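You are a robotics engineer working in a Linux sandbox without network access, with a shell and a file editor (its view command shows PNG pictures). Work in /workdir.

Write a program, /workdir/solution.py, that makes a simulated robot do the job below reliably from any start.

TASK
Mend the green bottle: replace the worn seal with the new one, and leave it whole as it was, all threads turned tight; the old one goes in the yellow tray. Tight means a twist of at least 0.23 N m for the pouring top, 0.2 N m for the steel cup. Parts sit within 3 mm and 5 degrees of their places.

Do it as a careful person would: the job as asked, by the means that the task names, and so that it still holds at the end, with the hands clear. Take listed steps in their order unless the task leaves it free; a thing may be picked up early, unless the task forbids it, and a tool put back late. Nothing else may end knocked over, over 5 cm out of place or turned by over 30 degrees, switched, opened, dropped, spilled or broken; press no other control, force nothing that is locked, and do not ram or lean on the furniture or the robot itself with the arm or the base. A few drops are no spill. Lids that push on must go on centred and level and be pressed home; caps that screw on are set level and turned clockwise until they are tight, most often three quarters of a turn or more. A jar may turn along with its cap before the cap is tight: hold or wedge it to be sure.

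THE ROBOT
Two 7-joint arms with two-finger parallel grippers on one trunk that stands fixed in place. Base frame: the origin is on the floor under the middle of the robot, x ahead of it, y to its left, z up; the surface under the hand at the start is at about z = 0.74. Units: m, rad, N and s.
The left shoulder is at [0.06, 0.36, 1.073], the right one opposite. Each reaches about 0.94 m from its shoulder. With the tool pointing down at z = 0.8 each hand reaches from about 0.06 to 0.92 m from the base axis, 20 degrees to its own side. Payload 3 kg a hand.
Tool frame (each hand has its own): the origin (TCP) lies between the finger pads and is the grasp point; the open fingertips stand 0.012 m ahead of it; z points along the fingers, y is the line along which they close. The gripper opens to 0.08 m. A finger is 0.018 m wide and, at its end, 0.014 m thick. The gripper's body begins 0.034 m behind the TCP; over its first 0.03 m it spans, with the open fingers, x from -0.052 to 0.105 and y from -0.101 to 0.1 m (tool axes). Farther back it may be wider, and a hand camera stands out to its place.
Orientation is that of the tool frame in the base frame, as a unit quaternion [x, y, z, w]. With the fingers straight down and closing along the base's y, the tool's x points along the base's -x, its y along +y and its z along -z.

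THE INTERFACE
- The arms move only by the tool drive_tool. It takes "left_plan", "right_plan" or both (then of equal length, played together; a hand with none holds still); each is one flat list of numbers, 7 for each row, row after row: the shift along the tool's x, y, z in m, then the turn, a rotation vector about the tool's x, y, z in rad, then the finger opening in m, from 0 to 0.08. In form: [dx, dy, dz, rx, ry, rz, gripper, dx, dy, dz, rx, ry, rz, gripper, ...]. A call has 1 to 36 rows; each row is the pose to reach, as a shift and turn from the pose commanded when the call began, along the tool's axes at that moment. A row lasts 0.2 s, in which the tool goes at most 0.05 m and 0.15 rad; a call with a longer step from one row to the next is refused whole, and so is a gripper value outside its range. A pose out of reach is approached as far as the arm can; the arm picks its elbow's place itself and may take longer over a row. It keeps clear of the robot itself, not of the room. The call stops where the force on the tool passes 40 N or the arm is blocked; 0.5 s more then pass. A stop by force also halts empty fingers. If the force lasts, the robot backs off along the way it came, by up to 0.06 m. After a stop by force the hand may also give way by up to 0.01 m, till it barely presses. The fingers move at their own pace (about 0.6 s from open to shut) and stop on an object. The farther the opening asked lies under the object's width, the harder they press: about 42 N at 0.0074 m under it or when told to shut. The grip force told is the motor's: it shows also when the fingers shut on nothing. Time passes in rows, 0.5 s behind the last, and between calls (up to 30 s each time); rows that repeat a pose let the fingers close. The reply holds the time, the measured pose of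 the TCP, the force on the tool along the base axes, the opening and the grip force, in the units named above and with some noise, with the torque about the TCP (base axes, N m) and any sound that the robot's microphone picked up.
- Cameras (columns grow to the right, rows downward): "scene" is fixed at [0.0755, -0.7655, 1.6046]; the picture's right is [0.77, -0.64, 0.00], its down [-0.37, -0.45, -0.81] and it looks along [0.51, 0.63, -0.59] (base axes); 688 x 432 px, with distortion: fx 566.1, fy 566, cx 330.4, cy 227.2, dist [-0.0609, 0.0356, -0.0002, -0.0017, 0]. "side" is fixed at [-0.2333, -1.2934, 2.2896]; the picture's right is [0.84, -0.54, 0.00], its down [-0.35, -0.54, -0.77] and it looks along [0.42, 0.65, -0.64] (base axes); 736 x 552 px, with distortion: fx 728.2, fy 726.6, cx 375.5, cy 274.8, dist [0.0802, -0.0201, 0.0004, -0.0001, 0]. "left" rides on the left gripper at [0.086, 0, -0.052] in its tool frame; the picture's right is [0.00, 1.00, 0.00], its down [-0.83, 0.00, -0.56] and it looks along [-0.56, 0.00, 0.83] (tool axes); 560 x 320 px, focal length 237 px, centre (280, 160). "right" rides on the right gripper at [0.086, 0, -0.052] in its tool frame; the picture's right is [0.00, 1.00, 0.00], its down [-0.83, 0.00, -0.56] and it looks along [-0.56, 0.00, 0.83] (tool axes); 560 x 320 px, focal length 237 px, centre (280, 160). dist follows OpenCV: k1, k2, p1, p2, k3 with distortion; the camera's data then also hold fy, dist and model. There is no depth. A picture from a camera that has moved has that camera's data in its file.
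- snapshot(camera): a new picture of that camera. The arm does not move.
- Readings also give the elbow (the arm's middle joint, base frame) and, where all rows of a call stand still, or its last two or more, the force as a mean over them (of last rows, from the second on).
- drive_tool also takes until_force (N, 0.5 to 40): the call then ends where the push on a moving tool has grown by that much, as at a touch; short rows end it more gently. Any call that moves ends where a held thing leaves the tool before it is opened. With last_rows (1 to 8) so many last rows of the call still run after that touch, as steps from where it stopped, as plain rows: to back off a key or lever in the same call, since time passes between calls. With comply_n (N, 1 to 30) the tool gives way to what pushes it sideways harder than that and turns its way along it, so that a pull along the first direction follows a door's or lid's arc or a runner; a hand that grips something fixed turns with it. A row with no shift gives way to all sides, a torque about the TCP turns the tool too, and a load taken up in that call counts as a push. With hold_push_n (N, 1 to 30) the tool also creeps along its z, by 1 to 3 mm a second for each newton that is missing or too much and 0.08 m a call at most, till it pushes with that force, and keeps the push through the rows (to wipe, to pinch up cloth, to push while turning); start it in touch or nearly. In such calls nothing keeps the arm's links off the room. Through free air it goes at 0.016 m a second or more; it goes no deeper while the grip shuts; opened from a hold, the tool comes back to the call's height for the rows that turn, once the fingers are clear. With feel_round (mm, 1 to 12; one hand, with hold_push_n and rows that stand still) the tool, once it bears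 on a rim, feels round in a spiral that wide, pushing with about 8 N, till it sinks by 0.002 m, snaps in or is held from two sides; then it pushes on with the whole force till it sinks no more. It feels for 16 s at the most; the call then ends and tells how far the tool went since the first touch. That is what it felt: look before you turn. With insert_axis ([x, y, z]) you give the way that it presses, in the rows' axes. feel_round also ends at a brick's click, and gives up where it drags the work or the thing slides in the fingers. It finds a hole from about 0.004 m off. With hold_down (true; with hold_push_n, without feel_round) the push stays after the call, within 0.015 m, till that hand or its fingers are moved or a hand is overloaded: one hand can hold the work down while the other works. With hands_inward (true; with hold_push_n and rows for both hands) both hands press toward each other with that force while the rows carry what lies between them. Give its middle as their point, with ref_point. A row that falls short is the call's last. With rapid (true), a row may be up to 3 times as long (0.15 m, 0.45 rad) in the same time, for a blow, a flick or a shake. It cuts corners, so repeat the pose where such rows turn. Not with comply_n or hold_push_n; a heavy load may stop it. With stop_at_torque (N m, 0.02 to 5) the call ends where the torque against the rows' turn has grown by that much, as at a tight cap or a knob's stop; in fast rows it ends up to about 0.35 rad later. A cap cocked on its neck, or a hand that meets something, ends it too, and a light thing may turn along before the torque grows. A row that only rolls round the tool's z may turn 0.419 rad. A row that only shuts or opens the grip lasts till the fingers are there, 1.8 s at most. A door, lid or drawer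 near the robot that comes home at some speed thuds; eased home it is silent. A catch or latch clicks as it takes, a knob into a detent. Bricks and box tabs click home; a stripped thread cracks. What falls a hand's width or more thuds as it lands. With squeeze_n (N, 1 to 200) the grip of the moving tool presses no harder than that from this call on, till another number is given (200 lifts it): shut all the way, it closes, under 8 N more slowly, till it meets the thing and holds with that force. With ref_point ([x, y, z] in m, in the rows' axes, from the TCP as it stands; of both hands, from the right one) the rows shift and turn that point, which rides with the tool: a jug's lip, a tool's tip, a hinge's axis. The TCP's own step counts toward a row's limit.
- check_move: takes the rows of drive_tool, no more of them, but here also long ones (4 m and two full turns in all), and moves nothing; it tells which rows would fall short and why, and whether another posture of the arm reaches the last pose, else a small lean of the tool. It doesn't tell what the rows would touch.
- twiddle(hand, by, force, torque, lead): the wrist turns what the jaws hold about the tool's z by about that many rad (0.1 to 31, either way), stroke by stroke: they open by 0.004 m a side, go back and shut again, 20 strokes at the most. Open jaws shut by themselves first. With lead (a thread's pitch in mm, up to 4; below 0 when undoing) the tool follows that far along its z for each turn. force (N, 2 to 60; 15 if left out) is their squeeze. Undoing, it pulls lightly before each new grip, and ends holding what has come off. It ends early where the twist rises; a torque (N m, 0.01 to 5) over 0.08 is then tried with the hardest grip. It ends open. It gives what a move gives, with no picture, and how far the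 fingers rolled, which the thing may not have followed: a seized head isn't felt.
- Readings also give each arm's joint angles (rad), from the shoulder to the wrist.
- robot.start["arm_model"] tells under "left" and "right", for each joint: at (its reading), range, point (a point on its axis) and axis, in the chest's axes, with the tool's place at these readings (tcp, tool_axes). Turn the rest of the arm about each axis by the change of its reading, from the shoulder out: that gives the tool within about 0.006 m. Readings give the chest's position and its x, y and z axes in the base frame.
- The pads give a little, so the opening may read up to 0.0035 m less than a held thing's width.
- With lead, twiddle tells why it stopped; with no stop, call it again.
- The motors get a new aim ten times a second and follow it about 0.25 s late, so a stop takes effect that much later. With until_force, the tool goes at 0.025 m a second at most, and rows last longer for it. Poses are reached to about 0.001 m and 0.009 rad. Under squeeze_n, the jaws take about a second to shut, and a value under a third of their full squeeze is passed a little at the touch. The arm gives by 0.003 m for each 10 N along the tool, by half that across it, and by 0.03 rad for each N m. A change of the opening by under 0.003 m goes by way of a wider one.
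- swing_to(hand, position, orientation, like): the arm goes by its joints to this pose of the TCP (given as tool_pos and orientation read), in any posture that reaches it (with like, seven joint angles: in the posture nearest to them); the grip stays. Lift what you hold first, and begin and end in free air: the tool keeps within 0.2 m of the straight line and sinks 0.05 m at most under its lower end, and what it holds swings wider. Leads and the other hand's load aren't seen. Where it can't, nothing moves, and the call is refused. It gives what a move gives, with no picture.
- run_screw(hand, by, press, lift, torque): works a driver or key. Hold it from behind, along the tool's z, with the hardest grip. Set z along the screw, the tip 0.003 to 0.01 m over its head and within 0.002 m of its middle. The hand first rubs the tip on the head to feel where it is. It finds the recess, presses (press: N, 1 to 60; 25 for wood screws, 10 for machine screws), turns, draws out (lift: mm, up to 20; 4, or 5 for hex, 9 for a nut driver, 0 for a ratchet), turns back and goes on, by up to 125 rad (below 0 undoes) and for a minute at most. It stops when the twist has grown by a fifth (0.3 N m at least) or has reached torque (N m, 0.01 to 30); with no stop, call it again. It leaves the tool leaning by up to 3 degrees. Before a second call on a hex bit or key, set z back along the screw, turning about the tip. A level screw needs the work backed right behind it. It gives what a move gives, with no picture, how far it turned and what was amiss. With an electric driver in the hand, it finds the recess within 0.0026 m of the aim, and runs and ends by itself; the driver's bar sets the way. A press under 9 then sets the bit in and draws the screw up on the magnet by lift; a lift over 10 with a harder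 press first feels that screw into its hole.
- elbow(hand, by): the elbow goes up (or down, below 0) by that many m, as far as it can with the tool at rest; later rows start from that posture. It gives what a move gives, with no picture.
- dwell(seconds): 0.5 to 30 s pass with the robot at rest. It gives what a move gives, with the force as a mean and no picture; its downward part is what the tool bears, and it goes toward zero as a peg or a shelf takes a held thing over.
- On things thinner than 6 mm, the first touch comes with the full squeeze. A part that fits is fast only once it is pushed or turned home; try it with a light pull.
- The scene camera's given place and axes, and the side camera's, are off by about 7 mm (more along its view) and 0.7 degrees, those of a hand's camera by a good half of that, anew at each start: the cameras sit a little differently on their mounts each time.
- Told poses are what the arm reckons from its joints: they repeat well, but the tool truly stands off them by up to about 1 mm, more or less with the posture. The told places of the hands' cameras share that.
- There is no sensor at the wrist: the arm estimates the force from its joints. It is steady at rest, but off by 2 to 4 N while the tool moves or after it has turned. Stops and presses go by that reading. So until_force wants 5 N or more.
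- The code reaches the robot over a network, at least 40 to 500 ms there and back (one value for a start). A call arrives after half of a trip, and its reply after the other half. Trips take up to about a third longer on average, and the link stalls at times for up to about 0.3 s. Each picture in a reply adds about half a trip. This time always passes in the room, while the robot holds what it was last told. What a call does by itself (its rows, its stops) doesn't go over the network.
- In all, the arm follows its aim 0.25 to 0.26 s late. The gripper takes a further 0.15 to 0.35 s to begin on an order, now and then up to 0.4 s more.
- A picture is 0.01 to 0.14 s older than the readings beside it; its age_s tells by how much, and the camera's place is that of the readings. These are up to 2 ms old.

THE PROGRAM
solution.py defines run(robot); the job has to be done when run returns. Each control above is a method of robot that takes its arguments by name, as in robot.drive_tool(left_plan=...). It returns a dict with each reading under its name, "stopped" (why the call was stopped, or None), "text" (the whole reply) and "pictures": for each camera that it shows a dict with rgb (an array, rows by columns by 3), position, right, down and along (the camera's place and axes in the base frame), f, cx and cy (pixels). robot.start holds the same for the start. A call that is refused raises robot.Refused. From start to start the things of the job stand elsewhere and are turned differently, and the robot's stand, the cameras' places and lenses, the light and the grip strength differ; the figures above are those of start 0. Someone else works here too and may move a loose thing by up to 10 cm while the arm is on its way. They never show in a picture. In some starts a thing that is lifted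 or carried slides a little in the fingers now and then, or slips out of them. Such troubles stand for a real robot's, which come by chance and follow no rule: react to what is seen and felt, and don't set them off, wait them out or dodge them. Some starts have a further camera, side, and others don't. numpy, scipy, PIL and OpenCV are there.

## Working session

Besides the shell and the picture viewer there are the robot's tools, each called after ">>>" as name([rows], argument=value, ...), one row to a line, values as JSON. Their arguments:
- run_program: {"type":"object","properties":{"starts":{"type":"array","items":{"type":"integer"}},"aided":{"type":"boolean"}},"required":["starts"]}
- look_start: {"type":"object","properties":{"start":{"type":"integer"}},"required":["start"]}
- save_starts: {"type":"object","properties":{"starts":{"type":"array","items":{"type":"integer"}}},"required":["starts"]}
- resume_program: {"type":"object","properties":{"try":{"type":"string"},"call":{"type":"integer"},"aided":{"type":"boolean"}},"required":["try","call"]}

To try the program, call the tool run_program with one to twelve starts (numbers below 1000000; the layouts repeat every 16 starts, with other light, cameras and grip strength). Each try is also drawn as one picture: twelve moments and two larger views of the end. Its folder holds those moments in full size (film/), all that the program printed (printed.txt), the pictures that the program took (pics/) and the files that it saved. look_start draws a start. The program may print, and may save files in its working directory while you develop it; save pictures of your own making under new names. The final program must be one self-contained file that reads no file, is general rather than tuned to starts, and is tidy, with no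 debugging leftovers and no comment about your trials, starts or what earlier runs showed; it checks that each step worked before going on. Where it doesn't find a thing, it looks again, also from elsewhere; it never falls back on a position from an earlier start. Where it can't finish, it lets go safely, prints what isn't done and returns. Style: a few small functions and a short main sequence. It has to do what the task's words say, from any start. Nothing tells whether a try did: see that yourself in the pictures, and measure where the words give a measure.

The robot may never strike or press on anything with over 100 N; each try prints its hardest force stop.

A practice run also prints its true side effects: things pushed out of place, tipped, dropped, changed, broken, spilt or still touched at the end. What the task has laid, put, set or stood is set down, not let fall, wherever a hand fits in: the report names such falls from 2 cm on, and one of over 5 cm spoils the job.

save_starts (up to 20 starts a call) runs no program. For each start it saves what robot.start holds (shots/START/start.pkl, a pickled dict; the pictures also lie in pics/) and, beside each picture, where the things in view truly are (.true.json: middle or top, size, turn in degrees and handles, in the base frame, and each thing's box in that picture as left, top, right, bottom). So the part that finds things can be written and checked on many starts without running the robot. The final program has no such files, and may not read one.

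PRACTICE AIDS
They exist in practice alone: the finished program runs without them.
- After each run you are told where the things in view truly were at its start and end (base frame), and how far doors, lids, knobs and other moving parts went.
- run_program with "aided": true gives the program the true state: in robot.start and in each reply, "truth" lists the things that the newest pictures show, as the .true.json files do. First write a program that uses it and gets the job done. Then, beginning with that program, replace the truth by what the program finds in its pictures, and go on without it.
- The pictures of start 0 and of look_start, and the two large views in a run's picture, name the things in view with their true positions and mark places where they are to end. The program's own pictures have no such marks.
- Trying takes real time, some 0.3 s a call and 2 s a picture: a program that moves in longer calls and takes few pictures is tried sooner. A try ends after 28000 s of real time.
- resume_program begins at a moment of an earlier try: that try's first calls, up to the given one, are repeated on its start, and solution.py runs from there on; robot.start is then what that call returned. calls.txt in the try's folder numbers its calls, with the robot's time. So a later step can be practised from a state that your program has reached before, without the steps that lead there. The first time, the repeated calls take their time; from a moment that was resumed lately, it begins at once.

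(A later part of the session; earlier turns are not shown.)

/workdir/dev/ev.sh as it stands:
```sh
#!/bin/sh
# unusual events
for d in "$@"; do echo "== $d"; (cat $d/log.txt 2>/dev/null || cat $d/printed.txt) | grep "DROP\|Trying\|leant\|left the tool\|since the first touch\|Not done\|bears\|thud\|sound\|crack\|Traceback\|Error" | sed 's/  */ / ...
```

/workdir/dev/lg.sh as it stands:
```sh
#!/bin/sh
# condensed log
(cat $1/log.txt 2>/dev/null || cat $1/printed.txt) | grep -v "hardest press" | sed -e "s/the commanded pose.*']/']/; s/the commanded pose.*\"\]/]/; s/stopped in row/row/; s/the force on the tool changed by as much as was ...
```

>>> run_program(starts=[101,104,107,110], aided=true)

```text
start 101: the program ran to its end; ended at 966 s after 546 calls; force stops 0; side effects: none; picture: runs/025_start101/film.png
truly, at the start (base frame, m): vacuum bottle middle [0.648, -0.043, 0.808], turned -64.0 degrees; new seal middle [0.715, -0.311, 0.745], turned 12.0 degrees; steel cup middle [0.648, -0.043, 0.881], turned -64.0 degrees; scrap tray top [0.671, 0.165, 0.744], turned -67.0 degrees; yellow tray middle [0.671, 0.165, 0.751], turned -67.0 degrees
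truly, at the end (base frame, m): vacuum bottle middle [0.647, -0.041, 0.808], turned -59.0 degrees; new seal middle [0.646, -0.041, 0.86], turned 1.0 degrees; steel cup middle [0.647, -0.041, 0.881], turned 53.0 degrees; worn seal middle [0.673, 0.166, 0.749], turned 44.0 degrees; scrap tray top [0.671, 0.165, 0.744], turned -67.0 degrees; seal card middle [0.637, -0.166, 0.743], turned -97.0 degrees; leaflet middle [0.887, 0.013, 0.873], turned -88.0 degrees; yellow tray middle [0.671, 0.165, 0.751], turned -67.0 degrees; yellow baby t-shirt middle [0.723, -0.479, 0.763], its own corners (two of the hem, then the upper outer ends) [[0.779, -0.528, 0.775], [0.627, -0.53, 0.742], [0.709, -0.384, 0.741], [0.798, -0.511, 0.767]], the middle of its top edge [0.79, -0.525, 0.742], 25% lying open; red baby t-shirt middle [0.723, 0.467, 0.76], its own corners (two of the hem, then the upper outer ends) [[0.679, 0.488, 0.741], [0.711, 0.485, 0.742], [0.661, 0.498, 0.743], [0.754, 0.413, 0.741]], the middle of its top edge [0.73, 0.536, 0.742], 28% lying open
 329.9 RESULT pouring top True yaw -82 [0.55  0.259 0.755] -> [0.54, 0.256, 0.766] 90 9.0
 355.0 RESULT pouring top True yaw -82 [0.54  0.256 0.766] -> [0.54, 0.253, 0.755] 180 -17.0
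The pouring top bears a twist of 0.36 N m.
 678.1 RESULT steel cup True yaw -77 [0.439 0.241 0.765] -> [0.439, 0.24, 0.77] 90 12.0
The steel cup bears a twist of 0.78 N m.
The bottle is mended.

start 104: the program ran to its end; ended at 785 s after 464 calls; force stops 0; side effects: none; picture: runs/025_start104/film.png
truly, at the start (base frame, m): vacuum bottle middle [0.77, 0.065, 0.808], turned -51.0 degrees; new seal middle [0.788, -0.198, 0.751], turned -151.0 degrees; steel cup middle [0.77, 0.065, 0.881], turned -51.0 degrees; scrap tray top [0.771, 0.193, 0.744], turned -90.0 degrees; seal card middle [0.751, -0.2, 0.743], turned -111.0 degrees
truly, at the end (base frame, m): vacuum bottle middle [0.771, 0.064, 0.808], turned -51.0 degrees; new seal middle [0.771, 0.064, 0.86], turned -152.0 degrees; steel cup middle [0.771, 0.064, 0.881], turned 12.0 degrees; worn seal middle [0.772, 0.194, 0.749], turned 106.0 degrees; scrap tray top [0.771, 0.193, 0.744], turned -90.0 degrees; leaflet middle [0.968, -0.083, 0.873], turned -96.0 degrees; yellow tray middle [0.771, 0.193, 0.751], turned -90.0 degrees; seal card middle [0.751, -0.2, 0.743], turned -111.0 degrees
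 329.5 RESULT pouring top True yaw -4 [0.552 0.24  0.755] -> [0.553, 0.237, 0.766] 90 -94.0
The pouring top bears a twist of 0.48 N m.
 485.2 RESULT steel cup True yaw -73 [0.461 0.34  0.765] -> [0.459, 0.338, 0.77] 90 18.0
The steel cup bears a twist of 0.69 N m.
The bottle is mended.

start 107: the program ran to its end; ended at 717 s after 428 calls; force stops 1, the hardest at 40 N; side effects: none; picture: runs/025_start107/film.png
truly, at the start (base frame, m): vacuum bottle middle [0.644, -0.071, 0.808], turned -95.0 degrees; new seal middle [0.78, -0.002, 0.745], turned -176.0 degrees; steel cup middle [0.644, -0.071, 0.881], turned -95.0 degrees; scrap tray top [0.695, 0.124, 0.744], turned -125.0 degrees; seal card middle [0.699, -0.23, 0.743], turned -92.0 degrees; yellow baby t-shirt middle [0.773, -0.53, 0.763], its own corners (two of the hem, then the upper outer ends) [[0.829, -0.578, 0.775], [0.677, -0.58, 0.742], [0.759, -0.434, 0.741], [0.848, -0.561, 0.767]], the middle of its top edge [0.839, -0.575, 0.742], 25% lying open; yellow tray middle [0.695, 0.124, 0.751], turned -125.0 degrees
truly, at the end (base frame, m): vacuum bottle middle [0.644, -0.07, 0.808], turned -93.0 degrees; new seal middle [0.644, -0.069, 0.86], turned 89.0 degrees; steel cup middle [0.644, -0.07, 0.881], turned 78.0 degrees; worn seal middle [0.694, 0.125, 0.749], turned -49.0 degrees; scrap tray top [0.695, 0.124, 0.744], turned -125.0 degrees; seal card middle [0.699, -0.23, 0.743], turned -92.0 degrees; yellow tray middle [0.695, 0.124, 0.751], turned -125.0 degrees; leaflet middle [0.923, 0.001, 0.873], turned -90.0 degrees
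The pouring top bears a twist of 0.44 N m.
 462.7 RESULT steel cup True yaw -119 [0.44  0.23  0.765] -> [0.446, 0.229, 0.77] 89 -29.0
 486.2 RESULT steel cup True yaw -119 [0.446 0.229 0.77 ] -> [0.444, 0.227, 0.765] 180 5.0
The steel cup bears a twist of 0.60 N m.
The bottle is mended.

start 110: the program ran to its end; ended at 1045 s after 636 calls; force stops 0; side effects: none; picture: runs/025_start110/film.png
truly, at the start (base frame, m): vacuum bottle middle [0.751, -0.073, 0.808], turned -109.0 degrees; new seal middle [0.686, -0.234, 0.75], turned -24.0 degrees; steel cup middle [0.751, -0.073, 0.881], turned -109.0 degrees; scrap tray top [0.775, 0.1, 0.744], turned 14.0 degrees; yellow tray middle [0.775, 0.1, 0.751], turned 14.0 degrees; seal card middle [0.736, -0.229, 0.743], turned -97.0 degrees
truly, at the end (base frame, m): vacuum bottle middle [0.75, -0.071, 0.808], turned -106.0 degrees; new seal middle [0.75, -0.072, 0.86], turned -22.0 degrees; steel cup middle [0.75, -0.071, 0.881], turned 16.0 degrees; worn seal middle [0.773, 0.101, 0.749], turned -23.0 degrees; scrap tray top [0.775, 0.1, 0.744], turned 14.0 degrees; seal card middle [0.736, -0.229, 0.743], turned -97.0 degrees; yellow tray middle [0.775, 0.1, 0.751], turned 14.0 degrees; leaflet middle [0.99, -0.002, 0.873], turned -91.0 degrees; yellow baby t-shirt middle [0.823, -0.48, 0.763], its own corners (two of the hem, then the upper outer ends) [[0.879, -0.528, 0.775], [0.727, -0.53, 0.742], [0.809, -0.384, 0.741], [0.898, -0.511, 0.767]], the middle of its top edge [0.889, -0.525, 0.742], 25% lying open
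 350.1 RESULT pouring top True yaw -158 [0.491 0.02  0.755] -> [0.49, 0.02, 0.766] 90 -68.0
 373.8 RESULT pouring top True yaw -158 [0.49  0.02  0.766] -> [0.489, 0.019, 0.755] 180 -76.0
 397.1 RESULT pouring top True yaw -158 [0.489 0.019 0.755] -> [0.486, 0.016, 0.766] 90 -68.0
The pouring top bears a twist of 0.53 N m.
 791.5 RESULT steel cup True yaw -116 [0.55  0.12  0.765] -> [0.551, 0.121, 0.77] 90 -27.0
 814.1 RESULT steel cup True yaw -116 [0.551 0.121 0.77 ] -> [0.551, 0.12, 0.765] 180 -15.0
The steel cup bears a twist of 0.55 N m.
The bottle is mended.
```

```bash
cd /workdir; dev/ev.sh runs/025_*; dev/lg.sh runs/025_start107 | awk '$1>440' | grep -v "measure steel.*like 0.[0-4]" | head -150
```

```text
== runs/025_start101
Trying again: the pouring top lies another way up.
Trying again: the pouring top has to be laid ready first.
Trying again: the pouring top lies another way up.
Trying again: the pouring top has to be laid ready first.
The pouring top bears a twist of 0.36 N m.
Trying again: the steel cup lies another way up.
Trying again: the steel cup has to be laid ready first.
Trying again: the steel cup lies another way up.
Trying again: the steel cup has to be laid ready first.
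Trying again: the steel cup lies another way up.
Trying again: the steel cup has to be laid ready first.
The steel cup bears a twist of 0.78 N m.
== runs/025_start104
Trying again: drive_tool was refused: row 1 steps farther than a row can; nothing moved.
Trying again: the pouring top lies 0.053 m from where it was.
The pouring top bears a twist of 0.48 N m.
Trying again: the steel cup lies another way up.
Trying again: the steel cup has to be laid ready first.
Trying again: the steel cup lies another way up.
Trying again: the steel cup lies 0.064 m from where it was.
Trying again: the steel cup has to be laid ready first.
Trying again: the steel cup lies another way up.
Trying again: the steel cup has to be laid ready first.
The steel cup bears a twist of 0.69 N m.
== runs/025_start107
Trying again: the left hand was stopped: stopped in row 2 (left hand): the force on the tool passed its limit at 40 N (the readings are from after the stop); the commande
Trying again: the pouring top lies 0.063 m from where it was.
The pouring top bears a twist of 0.44 N m.
 491.7 >> left ['the left forearm leant on something, up to 30 N', 'stopped in row 12 (left hand): the arm was blocked (forearm on something outside)'] F [-0.5 1.6 -0.6] 
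Trying again: the left hand was stopped: stopped in row 12 (left hand): the arm was blocked (forearm on something outside); the commanded pose is now the measured one.
 492.9 >> left ['the left forearm leant on something, up to 18 N'] F [-0.8 1.8 -0.2] p [0.4501 0.2361 0.961 ]
 493.8 >> left ['the left forearm leant on something, up to 18 N'] F [-0.7 1.8 -0.2] p [0.4501 0.2361 0.961 ]
 494.7 >> left ['the left forearm leant on something, up to 18 N'] F [-0.6 1.8 -0.3] p [0.4501 0.2361 0.961 ]
 495.8 >> left ['the left forearm leant on something, up to 27 N', 'stopped in row 2 (left hand): the arm was blocked'] F [-0.9 1.9 0.4] p [0.45 0.2355 0.9614]
Trying again: the left hand was stopped: stopped in row 2 (left hand): the arm was blocked; the commanded pose is now the measured one.
 496.7 >> left ['the left forearm leant on something, up to 6 N'] F [-0.9 1.5 0.9] p [0.4499 0.2356 0.9611]
Trying again: the steel cup lies another way up.
Trying again: the steel cup has to be laid ready first.
Trying again: the steel cup lies another way up.
Trying again: the steel cup has to be laid ready first.
The steel cup bears a twist of 0.60 N m.
== runs/025_start110
Trying again: the bottle has shifted in the hand.
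Trying again: the pouring top lies another way up.
Trying again: the pouring top has to be laid ready first.
 616.2 >> left ['stopped in row 1 (left hand): the held thing left the tool'] F [0. 0.7 0.4] p [ 0.6899 -0.0628 0.8851]
Trying again: the left hand was stopped: stopped in row 1 (left hand): the held thing left the tool; the commanded pose is now the measured one.
The pouring top bears a twist of 0.53 N m.
Trying again: the steel cup lies another way up.
Trying again: the steel cup has to be laid ready first.
Trying again: the steel cup lies another way up.
Trying again: the steel cup has to be laid ready first.
The steel cup bears a twist of 0.55 N m.
Trying again: the left hand was stopped: row 2 (left hand): the force on the tool passed its limit at 40 N (the readings are from after the stop); the commanded pose is now the measured one.
Trying again: the pouring top lies 0.063 m from where it was.
The pouring top bears a twist of 0.44 N m.
 441.3 measure pouring top [ 0.6434 -0.075 0.8641] like 0.86 err [-0.6 -1. -0.9] tilt 0.0/0
 441.3 STEP upset ['steel cup'] cpu 27
 452.7 grip left steel cup True w 0.0596 f 25.0
 456.1 ** moved steel cup [0.44, 0.23, 0.766] -> [0.44, 0.23, 0.805] tilt 84
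 457.3 ** moved steel cup [0.44, 0.23, 0.805] -> [0.44, 0.23, 0.777] tilt 83
 458.9 >> left ['row 5 (left hand): FORCE'] F [-0.4 -0.3 -1.5] p [0.4379 0.2259 0.7765]
 460.2 ** moved steel cup [0.441, 0.231, 0.773] -> [0.446, 0.229, 0.77] tilt 89
 462.7 RESULT steel cup True yaw -119 [0.44 0.23 0.765] -> [0.446, 0.229, 0.77] 89 -29.0
 475.6 grip left steel cup True w 0.0584 f 24.5
 479.0 ** moved steel cup [0.446, 0.229, 0.77] -> [0.446, 0.229, 0.81] tilt 174
 480.4 ** moved steel cup [0.446, 0.229, 0.81] -> [0.445, 0.23, 0.777] tilt 173
 482.4 ** moved steel cup [0.445, 0.23, 0.777] -> [0.445, 0.229, 0.768] tilt 174
 482.4 >> left ['row 7 (left hand): FORCE'] F [-0.9 0.6 -1. ] p [0.4429 0.2241 0.7722]
 486.2 RESULT steel cup True yaw -119 [0.446 0.229 0.77 ] -> [0.444, 0.227, 0.765] 180 5.0
 491.7 >> left ['the left forearm leant on something, up to 30 N', 'row 12 (left hand): the arm was blocked (forearm on something outside)'] F [-0.5 1.6 -0.6] p [0.4502 0.2362 0.9606]
Trying again: the left hand was stopped: row 12 (left hand): the arm was blocked (forearm on something outside); the commanded pose is now the measured one.
 492.9 >> left ['the left forearm leant on something, up to 18 N'] F [-0.8 1.8 -0.2] p [0.4501 0.2361 0.961 ]
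 493.8 >> left ['the left forearm leant on something, up to 18 N'] F [-0.7 1.8 -0.2] p [0.4501 0.2361 0.961 ]
 493.8 STEP put_on ['steel cup'] cpu 27
 494.7 >> left ['the left forearm leant on something, up to 18 N'] F [-0.6 1.8 -0.3] p [0.4501 0.2361 0.961 ]
 495.8 >> left ['the left forearm leant on something, up to 27 N', 'row 2 (left hand): the arm was blocked'] F [-0.9 1.9 0.4] p [0.45 0.2355 0.9614]
Trying again: the left hand was stopped: row 2 (left hand): the arm was blocked; the commanded pose is now the measured one.
 496.7 >> left ['the left forearm leant on something, up to 6 N'] F [-0.9 1.5 0.9] p [0.4499 0.2356 0.9611]
 504.3 measure pouring top [ 0.6431 -0.0755 0.8645] like 0.85 err [-0.9 -0.5 -0.5] tilt 0.0/0
 504.3 best_grip left steel cup [0.4398 0.2302] cost 0.10 lean,yaw [0.0, -69.0]
 510.8 measure steel cup [0.4441 0.2268 0.7425] like 0.75 err [ 0.1 -0.2 3. ] tilt 1.6/180
 510.8 measure steel cup [0.4436 0.2279 0.791 ] like 0.85 err [-0.4 0.9 51.5] tilt 180.0/180
Trying again: the steel cup lies another way up.
 523.0 measure pouring top [ 0.643 -0.0756 0.8638] like 0.86 err [-0. -0.6 -1.2] tilt 0.0/0
 523.0 best_grip left steel cup [0.4436 0.2279] cost 0.12 lean,yaw [26.0, -69.0]
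 529.7 measure steel cup [0.4447 0.2266 0.7412] like 0.78 err [ 0.7 -0.4 1.7] tilt 1.6/180
 529.7 measure steel cup [0.4443 0.2272 0.791 ] like 0.84 err [ 0.3 0.2 51.5] tilt 180.0/180
 542.4 grip left steel cup True w 0.0593 f 24.6
 543.6 ++ in hand steel cup [10.4 -0.4 29.7] tilt 180 at [0.4371 0.2465 0.8068]
Trying again: the steel cup has to be laid ready first.
 551.5 ++ in hand steel cup [-21.2 0.2 19.5] tilt 96 at [0.4398 0.1146 0.7928]
 554.5 >> left ['row 12 (left hand): FORCE'] F [ 0.5 0.1 -1. ] p [0.4396 0.1151 0.7749]
 555.7 ** moved steel cup [0.44, 0.12, 0.772] -> [0.436, 0.116, 0.77] tilt 90
Trying again: the steel cup lies another way up.
 571.1 measure pouring top [ 0.6427 -0.0752 0.8643] like 0.86 err [-0.3 -0.2 -0.7] tilt 0.0/0
 571.1 best_grip left steel cup [0.4397 0.0916] cost 0.53 lean,yaw [26.0, -85.0]
 577.0 measure steel cup [0.4353 0.0944 0.77 ] like 0.60 err [ -0.7 -21.6 25.5] tilt 90.0/90
 588.0 grip left steel cup True w 0.0585 f 24.6
 589.2 ++ in hand steel cup [ 5.8 0.8 30.9] tilt 90 at [0.4345 0.1402 0.8108]
Trying again: the steel cup has to be laid ready first.
 596.9 ++ in hand steel cup [-26.8 0.2 21.8] tilt 6 at [0.4397 0.1138 0.7928]
 599.8 ++ in hand steel cup [-26.7 0.4 22.5] tilt 3 at [0.4405 0.1149 0.776 ]
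 599.8 >> left ['row 12 (left hand): FORCE'] F [-1.5 2.4 -0.7] p [0.4405 0.1149 0.776 ]
 605.7 measure steel cup [0.4415 0.118 0.7402] like 0.77 err [0.5 0. 0.7] tilt 0.7/0
 605.7 measure steel cup [0.4411 0.1191 0.791 ] like 0.63 err [ 0.1 1.1 51.5] tilt 180.0/0
 614.7 measure pouring top [ 0.6424 -0.0758 0.8639] like 0.86 err [-0.6 -0.8 -1.1] tilt 0.0/0
 614.7 best_grip left steel cup [0.4415 0.118 ] cost 0.34 lean,yaw [0.0, -127.0]
 620.3 measure steel cup [0.4413 0.118 0.7403] like 0.76 err [ 0.3 -0. 0.8] tilt 0.4/0
 620.3 measure steel cup [0.4422 0.1188 0.791 ] like 0.63 err [ 1.2 0.8 51.5] tilt 180.0/0
 626.5 measure steel cup [0.441 0.1179 0.7399] like 0.80 err [ 0. -0.1 0.4] tilt 0.2/0
 631.4 grip left steel cup True w 0.0596 f 24.7
 632.6 ++ in hand steel cup [ 0. 0.2 33.3] tilt 0 at [0.4409 0.1181 0.8138]
 637.4 see_load steel cup hang 33.6 tilt 0.6 err [-1.3 -0.6 -0.5] tilt 0.6/0
 644.3 lower steel cup off [-0.3 0.2 -0.4] F [-2. 1.6 3.6] true [ 0.643 -0.075 0.8615] tilt 0 to bottle [0. 0.]
 648.4 screw False wound 110 Tz -0.11 0.76 F [-0.1 5.7 4.7] true z 0.8605 yaw -29.0 tilt 0 bottle z 0.7405 yaw -92.0
 655.1 screw False wound 220 Tz -0.19 0.71 F [-0.3 1.6 -1.9] true z 0.8595 yaw -140.0 tilt 0 bottle z 0.7405 yaw -92.0
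 661.5 screw False wound 331 Tz -0.12 0.76 F [-0.9 0.6 -1.4] true z 0.8585 yaw 111.0 tilt 0 bottle z 0.7405 yaw -92.0
 668.3 screw False wound 441 Tz -0.20 0.77 F [-1.6 4.4 -1.7] true z 0.8575 yaw 0.0 tilt 1 bottle z 0.7405 yaw -92.0
 674.6 screw False wound 551 Tz -0.21 0.72 F [ 3.1 1.6 -1.9] true z 0.8565 yaw -110.0 tilt 0 bottle z 0.7405 yaw -92.0
 681.1 screw False wound 661 Tz -0.28 0.70 F [ 0.8 3. -0.8] true z 0.8555 yaw 140.0 tilt 0 bottle z 0.7405 yaw -92.0
 702.6 nip 0.60 [3, 2, 2, 5, 2, 4, 4, 4, 5, 8, 7, 9, 11, 14, 12, 16, 18] wound 728 Tz -0.09 0.80 F [ 1.3 3.2 -1.6] true z 0.8555 yaw 78.0 tilt 0 bottle z 0.7405 yaw -93.0
The steel cup bears a twist of 0.60 N m.
 706.7 measure steel cup [ 0.6425 -0.0747 0.8554] like 0.50 err [-0.5 0.3 -0.1] tilt 0.0/0
The bottle is mended.
 706.7 STEP stand_clear [] cpu 54
 712.9 ** moved new seal [0.643, -0.074, 0.86] -> [0.644, -0.069, 0.86] tilt 0
 712.9 ** moved steel cup [0.642, -0.075, 0.881] -> [0.644, -0.07, 0.881] tilt 0
 712.9 ++ in hand bottle [-59.3 0. 6.2] tilt 0 at [ 0.6431 -0.0719 0.8001]
 712.9 slide_bottle [ 0.6432 -0.0703]
```

```bash
cd /workdir; F='measure steel.*like 0.[0-3]\|measure pouring.*like 0.[0-5]'; dev/lg.sh runs/025_start107 | sed -n '/STEP upset ..pouring/,/screw False/p' | grep -v "$F" | head -50; echo; dev/lg.sh runs/025_start104 | sed -n '/STEP upset ..pouring/,$p' | grep -v "$F\|screw False" | head -120
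```

```text
 307.3 STEP upset ['pouring top'] cpu 14
 311.8 ** moved pouring top [0.42, 0.011, 0.755] -> [0.427, 0.001, 0.755] tilt 0
 312.9 ** moved pouring top [0.427, 0.001, 0.755] -> [0.456, -0.039, 0.755] tilt 0
 316.3 >> left ['row 7 (left hand): FORCE (hand on the other arm)'] F [ 0. -0.9 -2.8] p [ 0.4536 -0.0094 0.7873]
 319.4 grip left pouring top False w 0.0000 f 31.6
 320.4 >> left ['row 2 (left hand): the force on the tool passed its limit at 40 N (the readings are from after the stop)'] F [ 0.2 -2.1 -3.2] p [ 0.4563 -0.0175 0.7917]
Trying again: the left hand was stopped: row 2 (left hand): the force on the tool passed its limit at 40 N (the readings are from after the stop); the commanded pose is now the measured one.
 323.9 STEP put_on ['pouring top'] cpu 14
 329.1 measure neck [ 0.6435 -0.0755 0.855 ] like 0.92 err [-0.5 -0.5 -0.5] tilt 0.0/0
 329.1 best_grip left pouring top [0.4197 0.01 ] cost 0.16 lean,yaw [0.0, -79.0]
 334.5 measure pouring top [ 0.4566 -0.0407 0.7384] like 0.88 err [ 0.6 -1.7 -1.6] tilt 0.5/0
Trying again: the pouring top lies 0.063 m from where it was.
 347.5 measure neck [ 0.6434 -0.0753 0.855 ] like 0.92 err [ 0.4 -1.3 -0.5] tilt 0.0/0
 347.5 best_grip left pouring top [ 0.4566 -0.0407] cost 0.43 lean,yaw [0.0, -65.0]
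 353.3 measure pouring top [ 0.4559 -0.0397 0.7391] like 0.80 err [-0.1 -0.7 -0.9] tilt 0.4/0
 360.5 measure pouring top [ 0.4562 -0.0398 0.7389] like 0.83 err [ 0.2 -0.8 -1.1] tilt 0.3/0
 365.5 grip left pouring top True w 0.0507 f 24.3
 366.8 ++ in hand pouring top [ 0.9 0.2 19.1] tilt 0 at [ 0.4562 -0.0399 0.7991]
 370.8 see_load pouring top hang 19.9 tilt 0.5 err [-1. -1.1 -1.2] tilt 0.5/0
 375.0 lower pouring top off [-0. -0.6 -1. ] F [-2.4 1. 4.4] true [ 0.644 -0.075 0.871] tilt 0 to bottle [0. 0.]
 378.9 screw False wound 110 Tz -0.15 0.71 F [-0.6 0.9 0.9] true z 0.8700 yaw 177.0 tilt 0 bottle z 0.7405 yaw -92.0

 305.3 STEP upset ['pouring top'] cpu 15
 318.8 grip left pouring top True w 0.0507 f 27.4
 322.2 ** moved pouring top [0.552, 0.241, 0.755] -> [0.551, 0.24, 0.796] tilt 84
 323.2 ** moved pouring top [0.551, 0.24, 0.796] -> [0.552, 0.241, 0.78] tilt 84
 325.8 ** moved pouring top [0.552, 0.241, 0.78] -> [0.553, 0.24, 0.767] tilt 85
 325.8 >> left ['row 10 (left hand): FORCE'] F [-0.1 0. -0.6] p [0.5583 0.2402 0.7683]
 329.5 RESULT pouring top True yaw -4 [0.552 0.24 0.755] -> [0.553, 0.237, 0.766] 90 -94.0
 343.0 grip left pouring top True w 0.0507 f 26.8
 344.2 ** moved pouring top [0.553, 0.237, 0.766] -> [0.553, 0.237, 0.807] tilt 96
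Trying again: drive_tool was refused: row 1 steps farther than a row can; nothing moved.
 347.2 ** moved pouring top [0.552, 0.239, 0.806] -> [0.5, 0.246, 0.755] tilt 0
 349.5 STEP put_on ['pouring top'] cpu 15
 356.3 measure neck [0.7605 0.0647 0.855 ] like 0.91 err [ 0.5 0.7 -0.5] tilt 0.0/0
 356.3 best_grip left pouring top [0.551 0.2398] cost 0.32 lean,yaw [0.0, -94.0]
 361.5 measure pouring top [0.4986 0.2462 0.7389] like 0.79 err [-1.4 0.2 -1.1] tilt 0.7/0
Trying again: the pouring top lies 0.053 m from where it was.
 373.9 measure neck [0.7602 0.0645 0.855 ] like 0.93 err [-0.8 0.5 -0.5] tilt 0.0/0
 373.9 best_grip left pouring top [0.4986 0.2462] cost 0.61 lean,yaw [0.0, -110.0]
 379.9 measure pouring top [0.4987 0.2462 0.7389] like 0.73 err [-1.3 0.2 -1.1] tilt 0.8/0
 387.6 measure pouring top [0.4989 0.2465 0.7392] like 0.87 err [-1.1 0.5 -0.8] tilt 0.5/0
 392.7 grip left pouring top True w 0.0507 f 27.5
 393.9 ++ in hand pouring top [-0.8 0.8 19.5] tilt 0 at [0.4986 0.2471 0.7995]
 398.7 see_load pouring top hang 20.1 tilt 0.1 err [-0.1 0.7 -1.2] tilt 0.1/0
 402.7 lower pouring top off [ 0.1 -0. -0.9] F [-0.8 0.5 1.7] true [0.761 0.064 0.871] tilt 0 to bottle [0. 0.]
 459.8 nip 0.48 [1, 2, 0, 0, 1, 0, 0, 2, 2, 0, 0, 0, 2, 3, 3, 8, 14] wound 728 Tz 0.23 -0.26 F [ 0.6 0.6 -0.7] true z 0.8650 yaw 15.0 tilt 0 bottle z 0.7405 yaw -51.0
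The pouring top bears a twist of 0.48 N m.
 463.6 measure pouring top [0.7598 0.0643 0.8633] like 0.77 err [-0.2 0.3 -1.7] tilt 0.0/0
 463.6 STEP upset ['steel cup'] cpu 27
 475.2 grip left steel cup True w 0.0593 f 26.8
 478.4 ** moved steel cup [0.462, 0.34, 0.766] -> [0.461, 0.339, 0.805] tilt 84
 479.6 ** moved steel cup [0.461, 0.339, 0.805] -> [0.462, 0.34, 0.776] tilt 83
 481.0 >> left ['row 4 (left hand): FORCE'] F [2.7 2. 1.7] p [0.4629 0.3354 0.7765]
 485.2 RESULT steel cup True yaw -73 [0.461 0.34 0.765] -> [0.459, 0.338, 0.77] 90 18.0
 486.8 STEP put_on ['steel cup'] cpu 27
 501.4 spot steel cup [0.455 0.345] score 0.58 err [-4. 7. -4.5] tilt 0.0/90
 501.4 find_tray [0.769 0.194] true [0.771, 0.193, 0.744]
 509.3 measure pouring top [0.7605 0.0634 0.8654] like 0.77 err [-0.5 0.4 0.4] tilt 0.0/0
 509.3 best_grip left steel cup [0.455 0.345] cost 0.10 lean,yaw [0.0, -52.0]
 515.8 measure steel cup [0.4665 0.3148 0.77 ] like 0.46 err [ 7.5 -23.2 25.5] tilt 90.0/90
 515.8 measure steel cup [0.4668 0.3153 0.77 ] like 0.50 err [ 7.8 -22.7 25.5] tilt 90.0/90
 515.8 measure steel cup [0.4536 0.3647 0.77 ] like 0.51 err [-5.4 26.7 25.5] tilt 90.0/90
 515.8 measure steel cup [0.4508 0.3629 0.77 ] like 0.63 err [-8.2 24.9 25.5] tilt 90.0/90
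Trying again: the steel cup lies another way up.
 527.4 measure pouring top [0.7605 0.0639 0.8653] like 0.77 err [-0.5 -0.1 0.3] tilt 0.0/0
 527.4 best_grip left steel cup [0.4508 0.3629] cost 1.15 lean,yaw [26.0, -65.0]
 533.6 measure steel cup [0.4596 0.3528 0.7274] like 0.45 err [ 0.6 14.8 -17.1] tilt 11.6/90
 533.6 measure steel cup [0.4688 0.3119 0.77 ] like 0.60 err [ 9.8 -26.1 25.5] tilt 90.0/90
 533.6 measure steel cup [0.4688 0.3118 0.77 ] like 0.60 err [ 9.8 -26.2 25.5] tilt 90.0/90
 533.6 measure steel cup [0.4506 0.3625 0.77 ] like 0.64 err [-8.4 24.5 25.5] tilt 90.0/90
 533.6 measure steel cup [0.4506 0.3594 0.77 ] like 0.59 err [-8.4 21.4 25.5] tilt 90.0/90
 544.9 grip left steel cup True w 0.0584 f 26.8
 546.1 ++ in hand steel cup [10.2 1. 30.2] tilt 90 at [0.4503 0.3563 0.8111]
Trying again: the steel cup has to be laid ready first.
 553.7 ++ in hand steel cup [-22.6 -0.1 19.9] tilt 174 at [0.441 0.2341 0.7932]
 557.0 >> left ['row 14 (left hand): FORCE'] F [1. 0.9 1.9] p [0.4405 0.2348 0.7722]
 563.2 measure steel cup [0.4395 0.2388 0.7434] like 0.70 err [-0.5 -0.2 3.9] tilt 1.7/180
 563.2 measure steel cup [0.4127 0.2358 0.77 ] like 0.48 err [-27.3 -3.2 30.5] tilt 90.0/180
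 563.2 measure steel cup [0.42 0.2232 0.77 ] like 0.46 err [-20. -15.8 30.5] tilt 90.0/180
 563.2 measure steel cup [0.459 0.2233 0.77 ] like 0.47 err [ 19. -15.7 30.5] tilt 90.0/180
 563.2 measure steel cup [0.4624 0.2246 0.77 ] like 0.48 err [ 22.4 -14.4 30.5] tilt 90.0/180
 563.2 measure steel cup [0.4676 0.2396 0.77 ] like 0.40 err [27.6 0.6 30.5] tilt 90.0/180
 563.2 measure steel cup [0.4113 0.2401 0.77 ] like 0.41 err [-28.7 1.1 30.5] tilt 90.0/180
 563.2 measure steel cup [0.4393 0.2397 0.791 ] like 0.75 err [-0.7 0.7 51.5] tilt 180.0/180
Trying again: the steel cup lies another way up.
 575.4 measure pouring top [0.761 0.0628 0.8652] like 0.77 err [-0. -0.2 0.2] tilt 0.0/0
 575.4 best_grip left steel cup [0.4393 0.2397] cost 0.32 lean,yaw [26.0, -98.0]
 580.2 ** moved steel cup [0.44, 0.239, 0.765] -> [0.452, 0.196, 0.765] tilt 180
 581.3 ** moved steel cup [0.452, 0.196, 0.765] -> [0.456, 0.179, 0.765] tilt 180
 581.3 measure steel cup [0.4556 0.1745 0.7399] like 0.78 err [-0.4 -4.5 0.4] tilt 0.4/180
 581.3 measure steel cup [0.4554 0.1781 0.791 ] like 0.78 err [-0.6 -0.9 51.5] tilt 180.0/180
Trying again: the steel cup lies 0.064 m from where it was.
 593.4 measure pouring top [0.7612 0.0628 0.8654] like 0.76 err [ 0.2 -0.2 0.4] tilt 0.0/0
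 593.4 best_grip left steel cup [0.4554 0.1781] cost 0.24 lean,yaw [26.0, -105.0]
 599.8 measure steel cup [0.4553 0.1783 0.7413] like 0.83 err [-0.7 -0.7 1.8] tilt 1.2/180
 599.8 measure steel cup [0.4555 0.1795 0.791 ] like 0.89 err [-0.5 0.5 51.5] tilt 180.0/180
 610.7 grip left steel cup True w 0.0594 f 26.5
 611.9 ++ in hand steel cup [11.1 0.6 28.7] tilt 180 at [0.4611 0.1986 0.8062]
Trying again: the steel cup has to be laid ready first.
 619.7 ++ in hand steel cup [-23.3 -0.1 19.5] tilt 97 at [0.44 0.234 0.7916]
 622.4 >> left ['row 10 (left hand): FORCE'] F [-0.2 -1. 2. ] p [0.4399 0.2352 0.7763]
 623.9 ** moved steel cup [0.44, 0.24, 0.772] -> [0.437, 0.235, 0.77] tilt 90
 628.6 measure steel cup [0.4294 0.2326 0.7442] like 0.42 err [-7.6 -2.4 -0.3] tilt 15.7/90
 628.6 measure steel cup [0.4332 0.2113 0.77 ] like 0.46 err [ -3.8 -23.7 25.5] tilt 90.0/90
 628.6 measure steel cup [0.4344 0.2611 0.77 ] like 0.40 err [-2.6 26.1 25.5] tilt 90.0/90
Trying again: the steel cup lies another way up.
 640.1 measure pouring top [0.7607 0.0642 0.8638] like 0.77 err [-0.3 1.2 -1.2] tilt 0.0/0
 640.1 best_grip left steel cup [0.4332 0.2113] cost 0.33 lean,yaw [26.0, -87.0]
 646.1 measure steel cup [0.4344 0.2138 0.77 ] like 0.59 err [ -2.6 -21.2 25.5] tilt 90.0/90
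 646.1 measure steel cup [0.4371 0.261 0.77 ] like 0.46 err [ 0.1 26. 25.5] tilt 90.0/90
 657.3 grip left steel cup True w 0.0586 f 26.3
 658.5 ++ in hand steel cup [ 7.1 0.7 29.9] tilt 90 at [0.4338 0.2597 0.8105]
Trying again: the steel cup has to be laid ready first.
 666.3 ++ in hand steel cup [-25.9 0.5 20.8] tilt 6 at [0.4405 0.235 0.7925]
 669.1 ++ in hand steel cup [-26.6 -0.4 20.7] tilt 2 at [0.4403 0.2345 0.775 ]
 669.1 >> left ['row 11 (left hand): FORCE'] F [-0.7 -1.1 -2.8] p [0.4403 0.2345 0.775 ]
 675.0 measure steel cup [0.4379 0.2355 0.7386] like 0.69 err [-2.1 -1.5 -0.9] tilt 2.3/0
 675.0 measure steel cup [0.4107 0.2389 0.77 ] like 0.41 err [-29.3 1.9 30.5] tilt 90.0/0
 675.0 measure steel cup [0.4182 0.2226 0.77 ] like 0.40 err [-21.8 -14.4 30.5] tilt 90.0/0
 675.0 measure steel cup [0.459 0.2228 0.77 ] like 0.41 err [ 19. -14.2 30.5] tilt 90.0/0
 675.0 measure steel cup [0.4111 0.2391 0.77 ] like 0.41 err [-28.9 2.1 30.5] tilt 90.0/0
 675.0 measure steel cup [0.439 0.2391 0.791 ] like 0.56 err [-1. 2.1 51.5] tilt 180.0/0
 684.2 measure pouring top [0.7611 0.0639 0.8643] like 0.78 err [ 0.1 0.9 -0.7] tilt 0.0/0
 684.2 best_grip left steel cup [0.4379 0.2355] cost 0.36 lean,yaw [0.0, -98.0]
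 690.1 measure steel cup [0.4391 0.2376 0.7398] like 0.69 err [-0.9 0.6 0.3] tilt 0.6/0
 690.1 measure steel cup [0.4571 0.2194 0.77 ] like 0.40 err [ 17.1 -17.6 30.5] tilt 90.0/0
 690.1 measure steel cup [0.4114 0.2423 0.77 ] like 0.40 err [-28.6 5.3 30.5] tilt 90.0/0
 690.1 measure steel cup [0.4389 0.2388 0.791 ] like 0.56 err [-1.1 1.8 51.5] tilt 180.0/0
 695.5 measure steel cup [0.439 0.2379 0.7397] like 0.80 err [-1. 0.9 0.2] tilt 0.3/0
 700.2 grip left steel cup True w 0.0596 f 27.0
 701.5 ++ in hand steel cup [ 0.1 1.3 33.9] tilt 0 at [0.4398 0.2381 0.8134]
 706.2 see_load steel cup hang 34.2 tilt 0.8 err [-0.5 0.8 -1.6] tilt 0.8/0
 713.1 ++ in hand steel cup [-0.4 -0.5 32.7] tilt 0 at [0.7613 0.0635 0.8942]
 713.1 lower steel cup off [ 0.2 0.3 -1. ] F [0.2 2.8 3.4] true [0.761 0.063 0.8615] tilt 0 to bottle [0. 0.]
 770.7 nip 0.69 [1, 1, 1, 0, 0, 1, 0, 0, 3, 3, 5, 6, 9, 9, 12, 20] wound 724 Tz -0.07 -0.38 F [0.4 1.3 0.2] true z 0.8555 yaw 12.0 tilt 0 bottle z 0.7405 yaw -51.0
The steel cup bears a twist of 0.69 N m.
 774.4 measure steel cup [0.7612 0.0646 0.8549] like 0.50 err [ 0.2 0.6 -0.6] tilt 0.0/0
The bottle is mended.
 774.4 STEP stand_clear [] cpu 69
 780.8 ** moved new seal [0.761, 0.064, 0.86] -> [0.771, 0.064, 0.86] tilt 0
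 780.8 ** moved steel cup [0.761, 0.064, 0.881] -> [0.771, 0.064, 0.881] tilt 0
```

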